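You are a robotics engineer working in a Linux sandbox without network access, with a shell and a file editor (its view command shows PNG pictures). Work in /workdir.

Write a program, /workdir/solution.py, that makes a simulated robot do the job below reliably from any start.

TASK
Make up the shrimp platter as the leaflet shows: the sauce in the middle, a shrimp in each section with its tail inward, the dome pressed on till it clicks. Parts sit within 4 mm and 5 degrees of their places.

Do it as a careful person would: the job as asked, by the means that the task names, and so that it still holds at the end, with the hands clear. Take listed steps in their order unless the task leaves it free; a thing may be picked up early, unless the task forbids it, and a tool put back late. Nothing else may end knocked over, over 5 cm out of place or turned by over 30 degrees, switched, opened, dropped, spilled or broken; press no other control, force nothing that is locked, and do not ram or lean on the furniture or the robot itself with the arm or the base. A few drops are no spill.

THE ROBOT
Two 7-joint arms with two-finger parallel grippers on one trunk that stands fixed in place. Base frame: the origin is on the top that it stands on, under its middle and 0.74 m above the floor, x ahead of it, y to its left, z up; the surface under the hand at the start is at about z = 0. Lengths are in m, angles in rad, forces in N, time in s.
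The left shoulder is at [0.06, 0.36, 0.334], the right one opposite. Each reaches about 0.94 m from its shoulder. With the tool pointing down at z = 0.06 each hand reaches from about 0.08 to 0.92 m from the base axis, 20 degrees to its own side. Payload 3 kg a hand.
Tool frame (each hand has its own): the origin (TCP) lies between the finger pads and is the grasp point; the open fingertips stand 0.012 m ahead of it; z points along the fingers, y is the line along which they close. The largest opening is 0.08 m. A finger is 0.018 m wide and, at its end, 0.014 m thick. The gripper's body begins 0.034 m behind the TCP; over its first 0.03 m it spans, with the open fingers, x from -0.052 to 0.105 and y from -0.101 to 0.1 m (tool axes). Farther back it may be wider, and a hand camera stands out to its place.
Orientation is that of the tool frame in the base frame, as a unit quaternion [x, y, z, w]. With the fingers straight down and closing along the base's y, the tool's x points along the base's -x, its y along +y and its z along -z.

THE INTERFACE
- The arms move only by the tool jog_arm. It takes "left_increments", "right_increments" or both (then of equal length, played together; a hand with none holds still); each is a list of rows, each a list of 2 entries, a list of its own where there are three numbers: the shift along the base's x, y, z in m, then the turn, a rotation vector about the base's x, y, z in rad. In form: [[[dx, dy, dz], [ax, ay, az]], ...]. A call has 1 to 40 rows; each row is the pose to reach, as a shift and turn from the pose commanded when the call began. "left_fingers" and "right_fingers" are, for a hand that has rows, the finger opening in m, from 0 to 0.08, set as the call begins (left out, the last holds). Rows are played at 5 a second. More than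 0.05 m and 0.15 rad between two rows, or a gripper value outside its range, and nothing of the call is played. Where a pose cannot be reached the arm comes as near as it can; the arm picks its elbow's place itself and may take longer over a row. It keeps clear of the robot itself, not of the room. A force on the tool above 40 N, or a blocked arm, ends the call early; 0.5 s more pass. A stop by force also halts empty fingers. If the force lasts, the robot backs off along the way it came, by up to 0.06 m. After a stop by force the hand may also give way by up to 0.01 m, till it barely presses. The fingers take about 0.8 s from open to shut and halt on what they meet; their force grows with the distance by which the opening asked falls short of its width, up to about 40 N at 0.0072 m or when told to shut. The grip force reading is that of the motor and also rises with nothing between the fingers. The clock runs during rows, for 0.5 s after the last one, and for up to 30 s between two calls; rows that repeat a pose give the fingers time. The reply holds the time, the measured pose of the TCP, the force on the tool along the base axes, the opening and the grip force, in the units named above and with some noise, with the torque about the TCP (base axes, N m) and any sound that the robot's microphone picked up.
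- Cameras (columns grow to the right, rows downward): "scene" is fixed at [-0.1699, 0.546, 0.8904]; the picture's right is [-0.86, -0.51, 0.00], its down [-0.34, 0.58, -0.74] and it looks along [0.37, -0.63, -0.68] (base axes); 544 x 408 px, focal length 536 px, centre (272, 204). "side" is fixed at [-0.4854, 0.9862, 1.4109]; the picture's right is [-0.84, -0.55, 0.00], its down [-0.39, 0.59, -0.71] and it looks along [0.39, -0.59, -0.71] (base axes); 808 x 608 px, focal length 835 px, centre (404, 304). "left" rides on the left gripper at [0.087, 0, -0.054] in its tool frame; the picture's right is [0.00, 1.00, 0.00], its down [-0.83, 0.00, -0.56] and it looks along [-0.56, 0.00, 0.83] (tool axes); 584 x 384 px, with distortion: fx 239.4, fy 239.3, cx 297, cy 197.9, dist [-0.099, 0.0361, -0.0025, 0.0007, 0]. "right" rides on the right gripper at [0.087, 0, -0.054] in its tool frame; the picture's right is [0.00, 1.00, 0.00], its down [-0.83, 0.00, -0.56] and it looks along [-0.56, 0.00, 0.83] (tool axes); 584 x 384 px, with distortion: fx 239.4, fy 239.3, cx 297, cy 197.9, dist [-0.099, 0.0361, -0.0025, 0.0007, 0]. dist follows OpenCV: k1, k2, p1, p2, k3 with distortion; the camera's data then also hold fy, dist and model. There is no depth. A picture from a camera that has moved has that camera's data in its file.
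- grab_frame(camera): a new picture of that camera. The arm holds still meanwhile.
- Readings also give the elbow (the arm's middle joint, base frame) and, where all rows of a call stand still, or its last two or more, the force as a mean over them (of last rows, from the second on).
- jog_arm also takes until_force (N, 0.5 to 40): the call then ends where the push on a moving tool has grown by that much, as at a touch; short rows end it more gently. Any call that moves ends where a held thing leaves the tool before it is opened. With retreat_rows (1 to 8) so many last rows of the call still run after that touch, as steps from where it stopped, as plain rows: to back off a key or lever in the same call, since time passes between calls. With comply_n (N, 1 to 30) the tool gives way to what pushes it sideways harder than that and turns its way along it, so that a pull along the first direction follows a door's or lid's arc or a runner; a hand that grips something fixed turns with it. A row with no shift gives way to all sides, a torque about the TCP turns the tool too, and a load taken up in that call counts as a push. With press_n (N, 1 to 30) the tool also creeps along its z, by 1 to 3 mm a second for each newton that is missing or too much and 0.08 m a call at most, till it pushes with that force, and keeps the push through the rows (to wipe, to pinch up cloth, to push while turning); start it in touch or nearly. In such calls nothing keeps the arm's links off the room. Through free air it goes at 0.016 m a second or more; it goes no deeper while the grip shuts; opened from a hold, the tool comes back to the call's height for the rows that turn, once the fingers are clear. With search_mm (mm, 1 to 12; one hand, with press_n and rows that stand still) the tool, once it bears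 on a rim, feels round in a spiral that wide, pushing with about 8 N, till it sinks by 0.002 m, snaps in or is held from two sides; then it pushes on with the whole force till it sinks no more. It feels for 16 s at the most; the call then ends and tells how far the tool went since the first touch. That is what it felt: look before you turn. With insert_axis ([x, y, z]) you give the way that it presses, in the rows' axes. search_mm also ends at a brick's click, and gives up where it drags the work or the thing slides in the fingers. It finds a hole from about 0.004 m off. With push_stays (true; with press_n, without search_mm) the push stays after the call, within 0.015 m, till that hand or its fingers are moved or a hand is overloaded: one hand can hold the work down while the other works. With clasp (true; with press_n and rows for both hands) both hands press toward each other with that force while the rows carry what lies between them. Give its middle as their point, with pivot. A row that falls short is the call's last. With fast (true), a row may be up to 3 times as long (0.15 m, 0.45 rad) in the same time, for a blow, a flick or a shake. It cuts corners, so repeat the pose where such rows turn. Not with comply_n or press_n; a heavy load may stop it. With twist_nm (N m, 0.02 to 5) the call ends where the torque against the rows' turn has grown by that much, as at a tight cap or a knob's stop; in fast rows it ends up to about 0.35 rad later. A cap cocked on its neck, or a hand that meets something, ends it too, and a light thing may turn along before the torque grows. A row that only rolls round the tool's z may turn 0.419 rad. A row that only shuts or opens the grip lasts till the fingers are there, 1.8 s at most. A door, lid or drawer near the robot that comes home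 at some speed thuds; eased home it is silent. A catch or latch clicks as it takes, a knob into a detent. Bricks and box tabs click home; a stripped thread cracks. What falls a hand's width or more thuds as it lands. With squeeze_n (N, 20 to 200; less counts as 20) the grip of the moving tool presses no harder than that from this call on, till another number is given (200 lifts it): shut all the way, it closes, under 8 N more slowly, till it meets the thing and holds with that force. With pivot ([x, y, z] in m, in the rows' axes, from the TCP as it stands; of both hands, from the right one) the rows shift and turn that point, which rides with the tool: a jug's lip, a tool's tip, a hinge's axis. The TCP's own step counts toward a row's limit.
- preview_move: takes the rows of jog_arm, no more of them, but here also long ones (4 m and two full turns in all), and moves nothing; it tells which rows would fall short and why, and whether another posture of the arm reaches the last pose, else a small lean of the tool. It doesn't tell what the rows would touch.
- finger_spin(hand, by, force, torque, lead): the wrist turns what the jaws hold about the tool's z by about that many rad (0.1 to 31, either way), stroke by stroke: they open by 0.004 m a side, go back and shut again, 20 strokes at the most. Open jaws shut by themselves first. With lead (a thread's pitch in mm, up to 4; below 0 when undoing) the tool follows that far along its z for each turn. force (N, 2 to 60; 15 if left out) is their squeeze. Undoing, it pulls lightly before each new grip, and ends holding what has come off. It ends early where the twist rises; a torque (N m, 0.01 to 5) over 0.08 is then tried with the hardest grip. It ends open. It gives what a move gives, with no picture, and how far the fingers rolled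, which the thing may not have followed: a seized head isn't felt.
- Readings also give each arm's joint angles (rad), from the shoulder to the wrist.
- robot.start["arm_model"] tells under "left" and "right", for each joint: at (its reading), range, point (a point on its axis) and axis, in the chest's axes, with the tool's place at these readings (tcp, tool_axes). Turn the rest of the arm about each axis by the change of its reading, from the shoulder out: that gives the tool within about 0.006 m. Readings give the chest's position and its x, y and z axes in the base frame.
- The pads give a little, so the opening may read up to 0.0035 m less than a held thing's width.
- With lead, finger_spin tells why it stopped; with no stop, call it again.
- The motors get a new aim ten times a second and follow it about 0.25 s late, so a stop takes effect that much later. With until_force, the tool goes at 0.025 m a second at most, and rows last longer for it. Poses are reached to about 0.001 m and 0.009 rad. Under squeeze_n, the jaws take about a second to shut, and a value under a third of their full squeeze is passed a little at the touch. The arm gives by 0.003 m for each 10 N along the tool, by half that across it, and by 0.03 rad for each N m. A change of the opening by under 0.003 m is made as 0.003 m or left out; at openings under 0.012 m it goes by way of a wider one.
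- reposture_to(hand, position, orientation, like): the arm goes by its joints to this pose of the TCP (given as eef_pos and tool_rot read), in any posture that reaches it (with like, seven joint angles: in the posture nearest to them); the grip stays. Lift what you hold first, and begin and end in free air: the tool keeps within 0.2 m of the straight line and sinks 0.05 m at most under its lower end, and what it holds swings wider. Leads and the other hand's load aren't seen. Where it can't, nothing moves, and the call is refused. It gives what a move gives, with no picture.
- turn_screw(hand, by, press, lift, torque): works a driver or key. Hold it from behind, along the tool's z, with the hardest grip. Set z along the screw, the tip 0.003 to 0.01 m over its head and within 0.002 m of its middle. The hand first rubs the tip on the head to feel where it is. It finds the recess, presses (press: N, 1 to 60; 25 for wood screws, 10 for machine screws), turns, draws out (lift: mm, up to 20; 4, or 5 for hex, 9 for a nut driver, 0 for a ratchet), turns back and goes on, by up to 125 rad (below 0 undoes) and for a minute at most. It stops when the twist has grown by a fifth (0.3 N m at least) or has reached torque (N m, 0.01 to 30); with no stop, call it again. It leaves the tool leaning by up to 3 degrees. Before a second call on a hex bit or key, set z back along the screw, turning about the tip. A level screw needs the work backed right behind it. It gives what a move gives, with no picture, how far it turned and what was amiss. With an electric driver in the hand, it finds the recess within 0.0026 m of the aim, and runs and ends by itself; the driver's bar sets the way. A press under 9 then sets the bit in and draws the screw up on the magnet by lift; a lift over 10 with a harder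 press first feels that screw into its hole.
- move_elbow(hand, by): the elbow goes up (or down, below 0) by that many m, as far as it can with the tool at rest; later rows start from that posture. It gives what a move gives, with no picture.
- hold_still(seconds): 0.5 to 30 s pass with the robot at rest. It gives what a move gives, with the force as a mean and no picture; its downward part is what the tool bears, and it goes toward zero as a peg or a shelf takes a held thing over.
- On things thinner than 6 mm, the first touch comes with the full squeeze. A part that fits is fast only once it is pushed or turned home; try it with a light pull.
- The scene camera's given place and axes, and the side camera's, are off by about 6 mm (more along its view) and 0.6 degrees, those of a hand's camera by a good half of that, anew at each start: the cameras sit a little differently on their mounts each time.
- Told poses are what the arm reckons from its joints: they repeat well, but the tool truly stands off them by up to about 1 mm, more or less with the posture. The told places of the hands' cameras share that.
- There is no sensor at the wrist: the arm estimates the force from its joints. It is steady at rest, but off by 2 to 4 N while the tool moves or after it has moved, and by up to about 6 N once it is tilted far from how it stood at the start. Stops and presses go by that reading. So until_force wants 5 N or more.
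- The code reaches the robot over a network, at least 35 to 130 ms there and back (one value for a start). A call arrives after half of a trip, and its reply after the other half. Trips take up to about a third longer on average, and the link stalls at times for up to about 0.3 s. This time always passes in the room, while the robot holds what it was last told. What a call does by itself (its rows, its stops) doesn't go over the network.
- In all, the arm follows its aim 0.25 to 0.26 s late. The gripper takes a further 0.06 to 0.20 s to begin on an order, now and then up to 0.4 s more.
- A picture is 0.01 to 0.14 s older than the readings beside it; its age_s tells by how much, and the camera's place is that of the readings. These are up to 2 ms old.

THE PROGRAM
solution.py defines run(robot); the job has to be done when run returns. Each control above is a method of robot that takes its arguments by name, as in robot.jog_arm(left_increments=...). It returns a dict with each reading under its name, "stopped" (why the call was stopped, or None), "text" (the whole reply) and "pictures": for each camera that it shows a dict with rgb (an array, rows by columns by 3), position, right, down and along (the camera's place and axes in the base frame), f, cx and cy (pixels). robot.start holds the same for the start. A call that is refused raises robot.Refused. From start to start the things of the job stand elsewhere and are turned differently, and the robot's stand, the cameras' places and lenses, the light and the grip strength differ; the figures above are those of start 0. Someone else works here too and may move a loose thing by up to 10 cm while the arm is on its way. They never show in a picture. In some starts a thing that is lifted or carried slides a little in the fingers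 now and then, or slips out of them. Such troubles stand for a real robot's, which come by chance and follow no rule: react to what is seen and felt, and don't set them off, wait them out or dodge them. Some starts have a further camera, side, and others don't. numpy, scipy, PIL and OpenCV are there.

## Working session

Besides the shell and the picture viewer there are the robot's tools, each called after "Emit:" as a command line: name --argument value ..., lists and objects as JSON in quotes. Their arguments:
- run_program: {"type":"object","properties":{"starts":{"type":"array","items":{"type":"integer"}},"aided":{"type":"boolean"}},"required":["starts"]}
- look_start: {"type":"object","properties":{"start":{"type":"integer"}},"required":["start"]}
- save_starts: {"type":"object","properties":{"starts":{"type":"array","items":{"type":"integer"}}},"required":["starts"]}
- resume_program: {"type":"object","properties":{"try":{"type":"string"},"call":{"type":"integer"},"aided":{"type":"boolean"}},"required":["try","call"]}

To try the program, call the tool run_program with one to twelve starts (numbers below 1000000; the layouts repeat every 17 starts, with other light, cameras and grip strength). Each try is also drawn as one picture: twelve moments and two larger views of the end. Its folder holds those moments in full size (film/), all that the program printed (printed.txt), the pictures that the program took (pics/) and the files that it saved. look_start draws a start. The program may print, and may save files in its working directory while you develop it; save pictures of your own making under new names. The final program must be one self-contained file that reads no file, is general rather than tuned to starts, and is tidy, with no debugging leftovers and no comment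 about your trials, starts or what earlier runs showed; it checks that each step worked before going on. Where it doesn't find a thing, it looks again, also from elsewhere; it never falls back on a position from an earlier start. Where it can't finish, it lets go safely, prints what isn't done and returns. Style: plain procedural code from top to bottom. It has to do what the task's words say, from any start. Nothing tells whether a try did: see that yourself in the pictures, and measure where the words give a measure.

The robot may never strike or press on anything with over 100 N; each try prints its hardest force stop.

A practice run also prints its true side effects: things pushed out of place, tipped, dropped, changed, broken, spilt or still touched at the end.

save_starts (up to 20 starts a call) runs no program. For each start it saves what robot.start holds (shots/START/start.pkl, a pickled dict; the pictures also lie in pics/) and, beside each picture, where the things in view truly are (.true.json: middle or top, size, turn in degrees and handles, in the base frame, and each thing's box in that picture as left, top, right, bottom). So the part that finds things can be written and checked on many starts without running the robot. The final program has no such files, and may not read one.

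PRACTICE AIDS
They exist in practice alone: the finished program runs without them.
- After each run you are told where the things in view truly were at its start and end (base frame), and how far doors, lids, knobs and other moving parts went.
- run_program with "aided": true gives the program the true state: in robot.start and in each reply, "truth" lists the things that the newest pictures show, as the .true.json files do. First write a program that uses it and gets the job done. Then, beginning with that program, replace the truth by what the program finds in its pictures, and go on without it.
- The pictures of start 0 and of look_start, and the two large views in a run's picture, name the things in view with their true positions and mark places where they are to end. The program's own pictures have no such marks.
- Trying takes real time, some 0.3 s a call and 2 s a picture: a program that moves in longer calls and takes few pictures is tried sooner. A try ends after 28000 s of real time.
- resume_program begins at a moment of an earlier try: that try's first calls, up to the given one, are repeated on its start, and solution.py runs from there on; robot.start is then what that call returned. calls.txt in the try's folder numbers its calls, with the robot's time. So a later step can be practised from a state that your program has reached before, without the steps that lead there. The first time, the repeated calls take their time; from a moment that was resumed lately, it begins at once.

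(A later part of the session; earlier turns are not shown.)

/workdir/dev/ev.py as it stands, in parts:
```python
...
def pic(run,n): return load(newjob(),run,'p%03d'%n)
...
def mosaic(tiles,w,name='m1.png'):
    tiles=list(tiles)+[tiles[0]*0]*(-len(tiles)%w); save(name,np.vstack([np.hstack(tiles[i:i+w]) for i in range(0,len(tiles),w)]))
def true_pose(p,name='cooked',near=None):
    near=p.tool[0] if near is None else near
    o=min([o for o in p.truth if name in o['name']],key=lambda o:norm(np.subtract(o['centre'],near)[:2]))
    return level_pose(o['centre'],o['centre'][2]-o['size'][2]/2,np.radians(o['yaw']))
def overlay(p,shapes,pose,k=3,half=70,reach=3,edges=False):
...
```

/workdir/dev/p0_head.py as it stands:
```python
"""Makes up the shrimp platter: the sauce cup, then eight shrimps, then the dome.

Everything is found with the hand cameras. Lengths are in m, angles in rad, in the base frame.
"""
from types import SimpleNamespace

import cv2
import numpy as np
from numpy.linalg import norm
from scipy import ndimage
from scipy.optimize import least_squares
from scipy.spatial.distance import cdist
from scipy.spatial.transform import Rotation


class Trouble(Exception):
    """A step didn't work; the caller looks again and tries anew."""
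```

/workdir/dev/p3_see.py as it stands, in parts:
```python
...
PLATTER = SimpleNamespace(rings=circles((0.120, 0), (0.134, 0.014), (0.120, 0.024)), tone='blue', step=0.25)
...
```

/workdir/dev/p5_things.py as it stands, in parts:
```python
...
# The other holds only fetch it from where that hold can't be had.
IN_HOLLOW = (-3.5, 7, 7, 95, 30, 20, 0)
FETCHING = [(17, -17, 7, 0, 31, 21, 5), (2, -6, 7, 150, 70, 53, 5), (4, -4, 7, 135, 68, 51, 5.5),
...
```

```bash
cd /workdir/runs; for r in 016_start0 016_start7; do echo == $r; grep '^\[' $r/log.txt | sed -n '14,200p' | grep -v "STOP jog_arm stopped in row.*force on the tool changed\|fingers 26\|PRINT touch\|PRINT press" | sed -e 's/locate shrimp/loc/; s/(-3.5, 7, 7, 95, 30, 20, 0)/C/; s/shift.*share/share/; s/| after.*//; s/ tilt 0//' | cut -c1-150 | awk '!/platter pic/ || /share 0\.[0-7]/'; done
```

```text
== 016_start0
[73]  locate sauce cup pic [15] (0.3564 -0.0118 0.0061 y45.4 l0.7) moved 1.4 share 1.00 err [ 1.6  1.3 -1. ] yaw 0.0 REL [-0.1 -1.1] 0.0
[73] choose shrimp (0.4120 -0.3060 0.0050 y140.0 l0.0) left C flip 180 pitch 0 follow 0.26 cost 0.9 rise 1.5 t 0.3 [ 1.1  1.  -0.   1.2  0.   1.   0.5
[77]  loc pic [16] (0.4124 -0.3052 0.0080 y139.4 l0.0) moved 3.1 share 0.99 err [0.4 0.8 0. ] yaw 0.4 
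[80]  loc pic [17] (0.4123 -0.3052 0.0080 y139.4 l0.0) moved 0.1 share 0.99 err [0.3 0.8 0. ] yaw 0.4 
[83]  feel [-0.6 -0.3  0.7] F [ 1.3  0.9 -0.8]
[84]  fingers 16.5 -> 20.0  18 N
[87]  in hand pic 18 share 0.58 gap 19.9 | before err [ 1.  -0.  -0.2] yaw -1.6 tilt 1 
[92]  in hand pic 19 share 0.93 gap 19.9 | before err [ 0.2 -1.3 -0.6] yaw -1.5 tilt 1 
[94]  feel [ 0.8  0.2 -0.5] F [ 1.8  0.8 -1.3]
[98]  loc pic [20] (0.4435 -0.0120 0.0070 y0.3 l0.0) moved 4.6 share 0.97 err [ 0.5 -0.   0. ] yaw 0.3 REL [0.3 0.9] 1.6
[98] REGRASP tilt 6
[100]  feel [ 0.2 -1.1 -8.8] F [ 0.9  0.5 -1.3]
[100]   touch z 28.3
[101]   z 29.2
[102]  fingers 16.5 -> 16.9  0 N
[105]   lifted gap 16.9 err [-1.5 -1.  20. ] yaw -4.7
[106]  feel [ 0.6  0.3 -0.5] F [1.5 2.2 1.2]
[110]  loc pic [22] (0.4455 -0.0108 0.0070 y5.0 l0.0) moved 2.4 share 0.89 err [0.5 0.2 0. ] yaw -0.0 REL [2.3 2.2] 6.2
[110] choose shrimp (0.2580 -0.3260 0.0050 y20.0 l0.0) left C flip 180 pitch 0 follow 0.26 cost 0.9 rise 1.5 t 0.3 [ 1.3  0.8  0.   1.5 -0.   0.8 -1.4
[123]  loc pic [23] (0.2596 -0.3264 0.0080 y14.8 l0.0) moved 3.4 share 0.99 err [0.6 0.6 0. ] yaw -0.2 
[126]  loc pic [24] (0.2594 -0.3265 0.0080 y14.8 l0.0) moved 0.3 share 0.99 err [0.4 0.5 0. ] yaw -0.2 
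[129]  feel [ 0.  -0.2 -0.8] F [ 1.   2.  -0.2]
[130]  fingers 16.5 -> 19.8  18 N
[131]   STOP jog_arm stopped in row 5 (left hand): the held thing left the tool; the comman [] {}
[131] PRINT the shrimp has slipped out of the fingers
[132] choose shrimp (0.2680 -0.2100 0.0050 y110.0 l0.0) left C flip 180 pitch 0 follow 0.26 cost 0.9 rise 1.5 t 0.3 [ 1.2  0.5 -0.   2.   0.   0.6  0.
[137]  loc pic [25] (0.2690 -0.2102 0.0080 y107.1 l0.0) moved 3.2 share 0.99 err [0.  0.8 0. ] yaw 0.1 
[140]  loc pic [26] (0.2691 -0.2101 0.0080 y107.1 l0.0) moved 0.1 share 0.99 err [0.1 0.9 0. ] yaw 0.1 
[143]  feel [0.6 0.1 0.6] F [ 1.5  1.1 -0.8]
[144]  fingers 16.5 -> 19.9  18 N
[147]  in hand pic 27 share 1.00 gap 19.9 | before err [ 1.1 -1.2 -0.3] yaw -0.9 tilt 1 
[152]  in hand pic 28 share 0.91 gap 19.9 | before err [ 0.1  0.  -0.7] yaw -1.6 tilt 1 
[154]  feel [-0.4 -0.2  0.4] F [0.9 1.9 0.6]
[158]  loc pic [29] (0.4158 -0.0725 0.0070 y-45.6 l0.0) moved 3.2 share 0.92 err [-0.2  0.5  0. ] yaw 0.4 REL [-0.8  0.1] 0.7
[158] REGRASP tilt 4
[160]  feel [ 0.1 -0.1 -4.9] F [ 3.   2.1 -0.5]
[160]   touch z 24.4
[161]   z 24.4
[162]  fingers 16.5 -> 19.8  15 N
[165]   lifted gap 19.8 err [-0.2 -1.5 -1. ] yaw 1.4 tilt 2
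[166]  feel [-0.2  0.1 -0.1] F [ 1.7  3.2 -1.6]
[170]  loc pic [31] (0.4158 -0.0723 0.0070 y-47.0 l0.0) moved 0.2 share 0.92 err [-0.2 -0.3  0. ] yaw 0.0 REL [-0.9  0.3] -0.7
[170] choose shrimp (0.4920 -0.3000 0.0050 y-180.0 l0.0) right C flip 180 pitch 0 follow 0.26 cost 0.9 rise 1.5 t 0.3 [ 0.1  0.2  0.   2.6 -0.   0.4  
[177]  loc pic [32] (0.4891 -0.3013 0.0080 y170.4 l0.0) moved 4.4 share 0.99 err [0.1 0.7 0. ] yaw 0.4 
[180]  loc pic [33] (0.4889 -0.3013 0.0080 y170.4 l0.0) moved 0.1 share 0.98 err [-0.1  0.7  0. ] yaw 0.4 
[183]  feel [ 0.  -0.6  0.3] F [ 0.3 -1.4  1.4]
[184]  fingers 16.5 -> 19.9  19 N
[187]  in hand pic 34 share 0.94 gap 19.9 | before err [0.7 1.  0.3] yaw -1.3 tilt 1 
[192]  in hand pic 35 share 0.76 gap 19.9 | before err [ 0.3 -0.3  0.3] yaw -1.8 tilt 1 
[194]  feel [ 0.5  0.1 -0.4] F [-0.6 -0.8  1.5]
[198]  loc pic [36] (0.4186 0.0517 0.0070 y44.5 l0.0) moved 4.5 share 0.97 err [0.6 0.7 0. ] yaw 0.5 REL [0.7 1.7] 0.7
[198] REGRASP tilt 8
[200]  feel [-0.1  0.  -3.7] F [-0.5  0.8  1.6]
[200]   touch z 23.1
[201]   z 23.2
[202]  fingers 16.5 -> 19.8  18 N
[205]   lifted gap 19.8 err [ 0.6 -0.3  0. ] yaw -0.5 tilt 1
[206]  feel [-0.5  0.1  0.4] F [ 0.4 -0.7  1.5]
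[210]  loc pic [38] (0.4180 0.0526 0.0070 y45.0 l0.0) moved 1.0 share 0.97 err [-0.   1.6  0. ] yaw -0.0 REL [0.9 2.7] 1.2
[210] choose shrimp (0.2640 -0.4200 0.0050 y-70.0 l0.0) left (4, -4, 7, 135, 68, 51, 5.5) flip 180 pitch -12 follow 0.26 cost 8.4 rise 3.1 t 0.5 [ 1.4
[227] PRINT the arm is blocked
[227] choose shrimp (0.4860 -0.4820 0.0050 y-30.0 l0.0) right C flip 0 pitch 0 follow 0.26 cost 0.0 rise 0.0 t 0.3 [-0.3  0.2 -0.   2.6  0.   0.4  0.2
[234]  loc pic [39] (0.4863 -0.4828 0.0000 y-26.9 l0.0) moved 5.1 share 0.95 err [-0.7  0.2  0. ] yaw -0.9 
[237]  loc pic [40] (0.4861 -0.4827 0.0000 y-26.9 l0.0) moved 0.2 share 0.96 err [-0.9  0.3  0. ] yaw -0.9 
[240]  feel [ 0.1 -0.6  0.1] F [2.3 0.9 1.4]
[241]  fingers 16.5 -> 19.9  15 N
[244]  in hand pic 41 share 0.90 gap 19.9 | before err [-0.1  0.1 -0.4] yaw 2.1 tilt 1 
[249]  in hand pic 42 share 0.93 gap 19.8 | before err [-0.3 -0.1  0.1] yaw 1.6 
[251]  feel [ 0.  -0.6  0.7] F [ 0.1 -1.5  2.4]
[255]  loc pic [43] (0.3608 0.0771 0.0070 y86.4 l0.0) moved 3.0 share 0.94 err [0.8 0.1 0. ] yaw -0.6 REL [ 1.7 -0.4] -2.4
[255] REGRASP
[257]  feel [-0.5  0.4 -6. ] F [ 1.2 -1.2  2.4]
[257]   touch z 25.5
[258]   z 25.7
[259]   STOP jog_arm stopped in row 2 (right hand): the held thing left the tool; the comma [] {'right_fingers': 0.0165}
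[259]  fingers 16.5 -> 15.3  2 N
[262]   lifted gap 14.7 err [-1.2 -1.9 20. ] yaw -2.6
[263]  feel [-0.1  0.2 -3.9] F [-0.5 -0.3  2.1]
[267]  loc pic [45] (0.3621 0.0802 0.0070 y87.3 l0.0) moved 3.4 share 0.90 err [1.1 1.2 0. ] yaw -0.7 REL [ 4.9 -1.6] -1.5
[267] choose dome (0.3460 0.3020 0.0000 y0.0 l0.0) right (0, 0, 71, 150, 56, 28, 0) flip 0 pitch 0 follow 0.26 cost 0.0 rise 0.0 t 0.6 [ 1.1  0.7  0. 
[273]  locate dome pic [46] (0.3467 0.2995 -0.0004 y0.0 l0.6) moved 2.6 share 0.88 err [-0.3  0.1 -0.4] yaw 0.0 
[276]  locate dome pic [47] (0.3471 0.2995 -0.0005 y0.0 l0.5) moved 0.4 share 0.85 err [ 0.1  0.2 -0.6] yaw 0.0 
[279]  feel [ 0.3 -0.8  0.1] F [-0.4  0.6  1.7]
[280]  fingers 20.0 -> 28.9  36 N
[289]  platter pic [48] (0.3566 -0.0105 0.0000 y-1.2 l0.0) [-1.9  0.6] share 0.77
[289]  in hand pic 48 share 0.91 gap 28.9 | before err [-0.5  0.3 -0.8] yaw 0.0 tilt 1 
[291]  feel [-0.   0.  -0.8] F [ 1.4 -1.   1. ]
[292]   STOP jog_arm  ['heard: snap'] {'press_n': 28, 'insert_axis': [0, 0, -1]}
[294]  fingers 56.0 -> 55.8  0 N
[297]  locate dome pic [49] (0.3562 -0.0104 0.0136 y0.0 l0.4) moved 0.6 share 0.87 err [ 0.1  0.3 -0.4] yaw 0.0 REL [-0.4 -0.2] 0.0
[297] PRINT dome [-0.  0.  0.  0.  0. -0.]
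[297] PRINT calls 297 pics 50 time 395 cpu 13
== 016_start7
[71]  locate sauce cup pic [15] (0.3210 0.1345 0.0066 y-45.3 l0.6) moved 1.6 share 1.00 err [ 0.1 -0.7 -0.4] yaw 0.0 REL [-1.4  0.8] -0.0
[71] choose shrimp (0.3560 -0.1680 0.0050 y-110.0 l0.0) left C flip 0 pitch 0 follow 0.26 cost 0.9 rise 1.5 t 0.3 [ 1.1  0.5 -0.   2.   0.   0.6 -0.8]
[78]  loc pic [16] (0.3555 -0.1671 0.0080 y-108.6 l0.0) moved 3.2 share 0.99 err [-0.5 -0.1  0. ] yaw -0.6 
[81]  loc pic [17] (0.3555 -0.1672 0.0080 y-108.7 l0.0) moved 0.1 share 0.97 err [-0.5 -0.2  0. ] yaw -0.7 
[84]  feel [-0.6 -0.6 -0.5] F [ 0.4 -1.5 -0.7]
[85]  fingers 16.5 -> 20.1  15 N
[88]  in hand pic 18 share 0.72 gap 20.1 | before err [0.8 0.5 0.4] yaw -2.8 
[93]  platter pic [19] (0.3211 0.1331 0.0000 y-0.8 l0.0) [-1.3 -0.4] share 0.75
[93]  in hand pic 19 share 0.96 gap 20.1 | before err [ 0.   0.9 -0.5] yaw -2.5 
[95]  feel [-0.   0.4 -0.4] F [ 0.4 -1.   1.1]
[99]  platter pic [20] (0.3205 0.1328 0.0000 y-0.8 l0.0) [-0.7 -0.3] share 0.67
[99]  loc pic [20] (0.3813 0.0698 0.0070 y-44.2 l0.0) moved 3.8 share 0.94 err [-0.7 -0.2  0. ] yaw -1.2 REL [ 1.1 -0.4] 1.5
[99] REGRASP tilt 6
[101]  feel [-0.4  0.7 -3.3] F [ 0.8 -0.4 -0.9]
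[101]   touch z 22.8
[102]   z 22.6
[103]  fingers 16.5 -> 19.8  14 N
[106]   lifted gap 19.8 err [-0.7 -0.2 -1. ] yaw 0.8 tilt 1
[107]  feel [-0.5 -0.1 -0. ] F [-1.1  0.4  0.7]
[111]  loc pic [22] (0.3817 0.0695 0.0070 y-46.1 l0.0) moved 0.5 share 0.91 err [-0.3  0.5  0. ] yaw -1.1 REL [ 1.6 -0.3] -0.4
[111] choose shrimp (0.2540 -0.1440 0.0050 y-140.0 l0.0) left C flip 0 pitch 0 follow 0.26 cost 0.9 rise 1.5 t 0.3 [ 1.2  0.4 -0.   2.2  0.   0.5 -1.2
[116]  loc pic [23] (0.2513 -0.1440 0.0080 y-146.3 l0.0) moved 4.0 share 0.99 err [-0.7 -0.   0. ] yaw -0.3 
[119]  loc pic [24] (0.2512 -0.1439 0.0080 y-146.3 l0.0) moved 0.2 share 0.97 err [-0.8  0.1  0. ] yaw -0.3 
[122]  feel [-0.1 -0.2  0. ] F [-1.3 -0.1  0.6]
[123]  fingers 16.5 -> 20.1  17 N
[126]  in hand pic 25 share 0.94 gap 20.1 | before err [0.3 0.6 0.1] yaw -1.3 tilt 1 
[131]  platter pic [26] (0.3205 0.1328 0.0000 y-0.8 l0.0) [0. 0.] share 0.52
[131] PRINT the platter is not where it was seen
[135]  feel [-0.3  0.5 -0.2] F [0.6 1.2 1. ]
[136]  fingers 30.0 -> 30.1  0 N
[137] choose shrimp (0.3440 -0.2440 0.0050 y-150.0 l0.0) left C flip 0 pitch 0 follow 0.26 cost 0.9 rise 1.5 t 0.3 [ 1.1  0.7  0.   1.7 -0.   0.7 -1.4
[141]  loc pic [27] (0.3441 -0.2450 0.0080 y-150.3 l0.0) moved 3.2 share 0.99 err [-0.9  0.   0. ] yaw -0.3 
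[144]  loc pic [28] (0.3443 -0.2450 0.0080 y-150.7 l0.0) moved 0.3 share 0.99 err [-0.7  0.   0. ] yaw -0.7 
[147]  feel [ 0.1 -0.2 -0.1] F [-1.   0.   0.4]
[148]  fingers 16.5 -> 20.1  16 N
[151]  in hand pic 29 share 0.81 gap 20.1 | before err [-0.3  0.8 -0.7] yaw -1.2 tilt 1 
[156]  platter pic [30] (0.3248 0.1332 0.0000 y-0.8 l0.0) [4.4 0.4] share 0.61
[156]  in hand pic 30 share 0.96 gap 19.8 | before err [-0.3 -0.4 -0.6] yaw -1.1 tilt 1 
[158]  feel [ 0.4 -0.2 -1. ] F [-1.1 -1.2  0.2]
[162]  platter pic [31] (0.3233 0.1330 0.0000 y-0.8 l0.0) [-1.5 -0.2] share 0.75
[162]  loc pic [31] (0.4106 0.1323 0.0070 y-0.7 l0.0) moved 4.4 share 0.97 err [-0.4  0.3  0. ] yaw -0.7 REL [0.8 0.4] 0.1
[162] REGRASP tilt 4
[164]  feel [ 0.4  0.5 -4.2] F [ 0.7 -0.6  3. ]
[164]   touch z 23.7
[165]   z 23.8
[166]  fingers 16.5 -> 19.8  14 N
[169]   lifted gap 19.8 err [-0.4 -0.7  2. ] yaw -1.7 tilt 1
[170]  feel [-0.8 -0.5 -0.7] F [0.3 1.2 1. ]
[174]  loc pic [33] (0.4112 0.1323 0.0070 y-0.5 l0.0) moved 0.6 share 0.94 err [-0.8  0.3  0. ] yaw -0.5 REL [1.4 0.4] 0.2
[174] choose shrimp (0.2980 -0.0580 0.0050 y-140.0 l0.0) left C flip 0 pitch 0 follow 0.26 cost 0.9 rise 1.5 t 0.3 [ 1.   0.3  0.   2.4 -0.   0.4 -1.3
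[179]  loc pic [34] (0.2966 -0.0579 0.0080 y-140.7 l0.0) moved 3.3 share 0.98 err [-0.4  0.1  0. ] yaw 0.3 
[182]  loc pic [35] (0.2964 -0.0578 0.0080 y-140.8 l0.0) moved 0.2 share 0.96 err [-0.6  0.2  0. ] yaw 0.2 
[185]  feel [-0.1  0.4  0. ] F [-1.1  0.2  0.5]
[186]  fingers 16.5 -> 20.1  15 N
[189]  in hand pic 36 share 0.91 gap 20.1 | before err [-0.   0.9 -0.2] yaw -1.8 tilt 1 
[193]  platter pic [37] (0.3233 0.1330 0.0000 y-0.8 l0.0) [0. 0.] share 0.59
[193] PRINT the platter is not where it was seen
[196]  feel [-0.3  0.7 -0.6] F [-0.3  1.3 -0.8]
[197]  fingers 30.0 -> 30.1  0 N
[198] choose shrimp (0.4540 -0.2040 0.0050 y-90.0 l0.0) right (17, -17, 7, 0, 31, 21, 5) flip 180 pitch 0 follow 0.26 cost 5.9 rise 1.5 t 0.7 [ 0.4  0
[205]  loc pic [38] (0.4517 -0.2052 0.0010 y-98.3 l37.2) moved 4.7 share 0.90 err [ 3.5  0.7 -6.6] yaw 0.7 tilt 33 
[205] choose shrimp (0.4517 -0.2052 0.0010 y-98.3 l37.2) right (17, -17, 7, 0, 31, 21, 5) flip 180 pitch 24 follow 0.26 cost 7.0 rise 0.0 t 0.3 [0.3 0
[209]  loc pic [39] (0.4486 -0.2061 0.0051 y-99.6 l34.3) moved 5.1 share 0.84 err [ 0.1 -0.2 -2.3] yaw -0.6 tilt 33 
[212]  loc pic [40] (0.4494 -0.2058 0.0038 y-98.8 l35.0) moved 1.5 share 0.82 err [ 1.   0.1 -3.6] yaw 0.2 tilt 33 
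[215]  feel [-0.4  0.1 -2.2] F [-0.3  0.2  1.4]
[216] choose shrimp (0.4494 -0.2058 0.0038 y-98.8 l35.0) right (17, -17, 7, 0, 31, 21, 5) flip 180 pitch 12 follow 0.26 cost 7.5 rise 0.0 t 0.3 [0.1 0
[220]  loc pic [41] (0.4485 -0.2060 0.0051 y-99.8 l33.8) moved 1.6 share 0.83 err [-1.1 -0.1 -2.3] yaw -1.8 tilt 32 
[223]  loc pic [42] (0.4484 -0.2061 0.0054 y-99.6 l33.7) moved 0.4 share 0.83 err [-1.1 -0.1 -1.9] yaw -1.6 tilt 32 
[226]  feel [-0.4  0.4 -1.8] F [-0.4 -0.5  0.8]
[227] choose shrimp (0.4484 -0.2061 0.0054 y-99.6 l33.7) right (0, -6, 7, 180, 70, 55, 6) flip 0 pitch 24 follow 0.26 cost 9.7 rise 2.9 t 0.4 [ 0.3  0
[230]  loc pic [43] (0.4491 -0.2064 0.0052 y-99.4 l33.1) moved 0.8 share 0.82 err [-0.6 -0.5 -2.1] yaw -1.4 tilt 31 
[233]  loc pic [44] (0.4495 -0.2062 0.0048 y-98.8 l33.1) moved 0.6 share 0.79 err [-0.1 -0.3 -2.5] yaw -0.8 tilt 31 
[236]  feel [-0.2 -0.9  0.1] F [-0.4  0.5  0.3]
[237]  fingers 51.5 -> 52.1  0 N
[238]   STOP jog_arm stopped in row 2 (right hand): the held thing left the tool; the comma [] {'right_fingers': 0.0484}
[238]  fingers 48.4 -> 48.0  0 N
[239]  fingers 45.3 -> 45.3  0 N
[240]  fingers 70.0 -> 70.4  0 N
[241] choose shrimp (0.4495 -0.2062 0.0048 y-98.8 l33.1) right (17, -17, 7, 0, 31, 21, 5) flip 180 pitch 12 follow 0.00 cost 9.7 rise 0.0 t 0.4 [-0.1 
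[244]  loc pic [45] (0.4517 -0.1937 0.0020 y-100.4 l28.4) moved 13.0 share 0.91 err [-0.4  0.1 -4. ] yaw -0.4 tilt 26 
[244] choose shrimp (0.4517 -0.1937 0.0020 y-100.4 l28.4) right (17, -17, 7, 0, 31, 21, 5) flip 180 pitch 12 follow 0.00 cost 9.7 rise 0.0 t 0.3 [-0. 
[247]  loc pic [46] (0.4520 -0.1942 0.0029 y-100.3 l27.6) moved 1.1 share 0.85 err [-0.3 -0.2 -3. ] yaw -0.3 tilt 26 
[250]  loc pic [47] (0.4524 -0.1943 0.0022 y-100.2 l27.4) moved 0.8 share 0.85 err [ 0.1 -0.4 -3.7] yaw -0.2 tilt 26 
[253]  feel [-0.1 -0.3 -1.4] F [ 0.1  0.  -0.2]
[254] choose shrimp (0.4524 -0.1943 0.0022 y-100.2 l27.4) right (1, -7, 7, 165, 70, 53, 5.5) flip 0 pitch 24 follow 0.26 cost 9.9 rise 3.9 t 0.3 [ 0.7
[259]  loc pic [48] (0.4526 -0.1948 0.0034 y-100.8 l26.2) moved 1.3 share 0.79 err [ 0.2  0.2 -2.4] yaw -0.8 tilt 26 
[262]  loc pic [49] (0.4525 -0.1951 0.0032 y-100.3 l26.8) moved 0.4 share 0.84 err [ 0.1 -0.3 -2.6] yaw -0.3 tilt 26 
[265]  feel [ 0.8 -0.9  0.5] F [-0.3 -0.2 -0.3]
[266]  fingers 49.5 -> 50.8  4 N
[267]  fingers 46.4 -> 48.4  10 N
[270]  in hand pic 50 share 0.76 gap 48.4 | before err [ 0.6 -0.6 -2.3] yaw -2.4 tilt 26 
[275]  in hand pic 51 share 0.72 gap 48.4 | before err [-0.7 -2.1 -2.1] yaw -1.7 tilt 2 
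[277]  feel [-0.4 -0.1 -0.5] F [ 0.8 -0.4 -0.4]
[278]  fingers 70.0 -> 70.4  0 N
[279] choose shrimp (0.4180 -0.3280 0.0050 y-30.0 l0.0) left C flip 0 pitch 0 follow 0.26 cost 0.0 rise 0.0 t 0.3 [ 1.1  1.   0.   1.1 -0.   1.   0.7]
[286]  loc pic [52] (0.4187 -0.3295 0.0000 y-36.7 l0.0) moved 5.3 share 0.99 err [-0.3 -0.5  0. ] yaw 0.3 
[289]  loc pic [53] (0.4188 -0.3294 0.0000 y-37.1 l0.0) moved 0.1 share 0.97 err [-0.2 -0.4  0. ] yaw -0.1 
[292]  feel [0.4 0.1 0.3] F [-2.7 -1.5  1.1]
[293]  fingers 16.5 -> 20.1  15 N
[296]  in hand pic 54 share 0.88 gap 20.1 | before err [-0.4  0.2 -0.7] yaw -0.1 tilt 1 
[301]  platter pic [55] (0.3226 0.1310 0.0000 y-0.8 l0.0) [-0.7 -2. ] share 0.75
[301]  in hand pic 55 share 0.96 gap 20.1 | before err [-0.1  0.1 -0.8] yaw 0.3 tilt 1 
[303]  feel [-0.   0.2 -0.4] F [ 1.3 -1.1  1.4]
[307]  loc pic [56] (0.3216 0.0446 0.0070 y-92.2 l0.0) moved 4.2 share 0.97 err [-0.4 -0.4  0. ] yaw -0.2 REL [0.9 0.2] -1.5
[307] REGRASP tilt 8
[309]  feel [ 0.2  0.4 -3.6] F [-0.7 -0.8 -0.4]
[309]   touch z 23.0
[310]   z 23.4
[311]  fingers 16.5 -> 19.8  14 N
[314]   lifted gap 19.8 err [-0.4 -0.4 -1. ] yaw -0.2 tilt 1
[315]  feel [-0.2  0.3 -0.1] F [-0.1  0.  -0.1]
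[319]  loc pic [58] (0.3218 0.0443 0.0070 y-92.7 l0.0) moved 0.3 share 0.98 err [-0.2  0.3  0. ] yaw -0.7 REL [1.2 0.3] -1.9
[319] choose dome (0.4160 0.4820 0.0140 y0.0 l0.0) left (0, 0, 71, 60, 56, 28, 0) flip 0 pitch 0 follow 0.26 cost 0.0 rise 0.0 t 0.6 [-0.2 -0.2 -0.1  
[324]  locate dome pic [59] (0.4130 0.4827 -0.0007 y0.0 l0.4) moved 15.0 share 0.91 err [-0.3 -0.2 -0.7] yaw 0.0 
[324] choose dome (0.4130 0.4827 -0.0007 y0.0 l0.4) left (0, 0, 71, 30, 56, 28, 0) flip 0 pitch 0 follow 0.26 cost 0.0 rise 0.0 t 0.6 [-0.3 -0.1 -0.  
[328]  locate dome pic [60] (0.4127 0.4827 -0.0008 y0.0 l0.4) moved 0.3 share 0.84 err [-0.4 -0.  -0.8] yaw 0.0 
[331]  locate dome pic [61] (0.4127 0.4828 -0.0009 y0.0 l0.4) moved 0.2 share 0.85 err [-0.5  0.  -1. ] yaw 0.0 
[334]  feel [-0.4 -0.5  0.3] F [-1.8  0.4  0.6]
[335]  fingers 20.0 -> 29.1  24 N
[345]  platter pic [62] (0.3226 0.1320 0.0000 y-0.8 l0.0) [0. 0.] share 0.52
[345] PRINT Traceback (most recent call last):
[345] PRINT calls 345 pics 63 time 479 cpu 17
```

```bash
cd /workdir/runs; grep '^\[210\] choose' 016_start0/log.txt; sed -n '208,232p' 016_start0/calls.txt | cut -c1-220; cd ../dev; python - <<'E'
from ev import *
run='016_start7'; T=[]
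for n in (19,26,30,37,55,62):
    p=pic(run,n); t=true_pose(p,'blue shrimp'); T.append(overlay(p,[PLATTER],t,k=1,half=None,edges=True,reach=5))
mosaic(T,3)
E
```

```text
[210] choose shrimp (0.2640 -0.4200 0.0050 y-70.0 l0.0) left (4, -4, 7, 135, 68, 51, 5.5) flip 180 pitch -12 follow 0.26 cost 8.4 rise 3.1 t 0.5 [ 1.4  1.1 -0.1  1.  -0.1  0.9 -2.1]
208 289.3 s reposture_to
209 291.4 s reposture_to
210 293.4 s reposture_to
211 295.1 s reposture_to
212 296.4 s reposture_to
213 297.4 s reposture_to
214 299.9 s jog_arm
215 300.8 s jog_arm
216 303.4 s reposture_to
217 306.1 s reposture_to
218 308.1 s reposture_to
219 310.2 s reposture_to
220 311.4 s jog_arm
221 312.5 s hold_still
222 312.6 s grab_frame
223 313.6 s jog_arm
224 314.6 s hold_still
225 314.7 s grab_frame
226 314.8 s preview_move
227 316.6 s jog_arm
228 319.7 s jog_arm
229 321.6 s jog_arm
230 324.0 s jog_arm
231 325.0 s hold_still
232 325.1 s grab_frame
```

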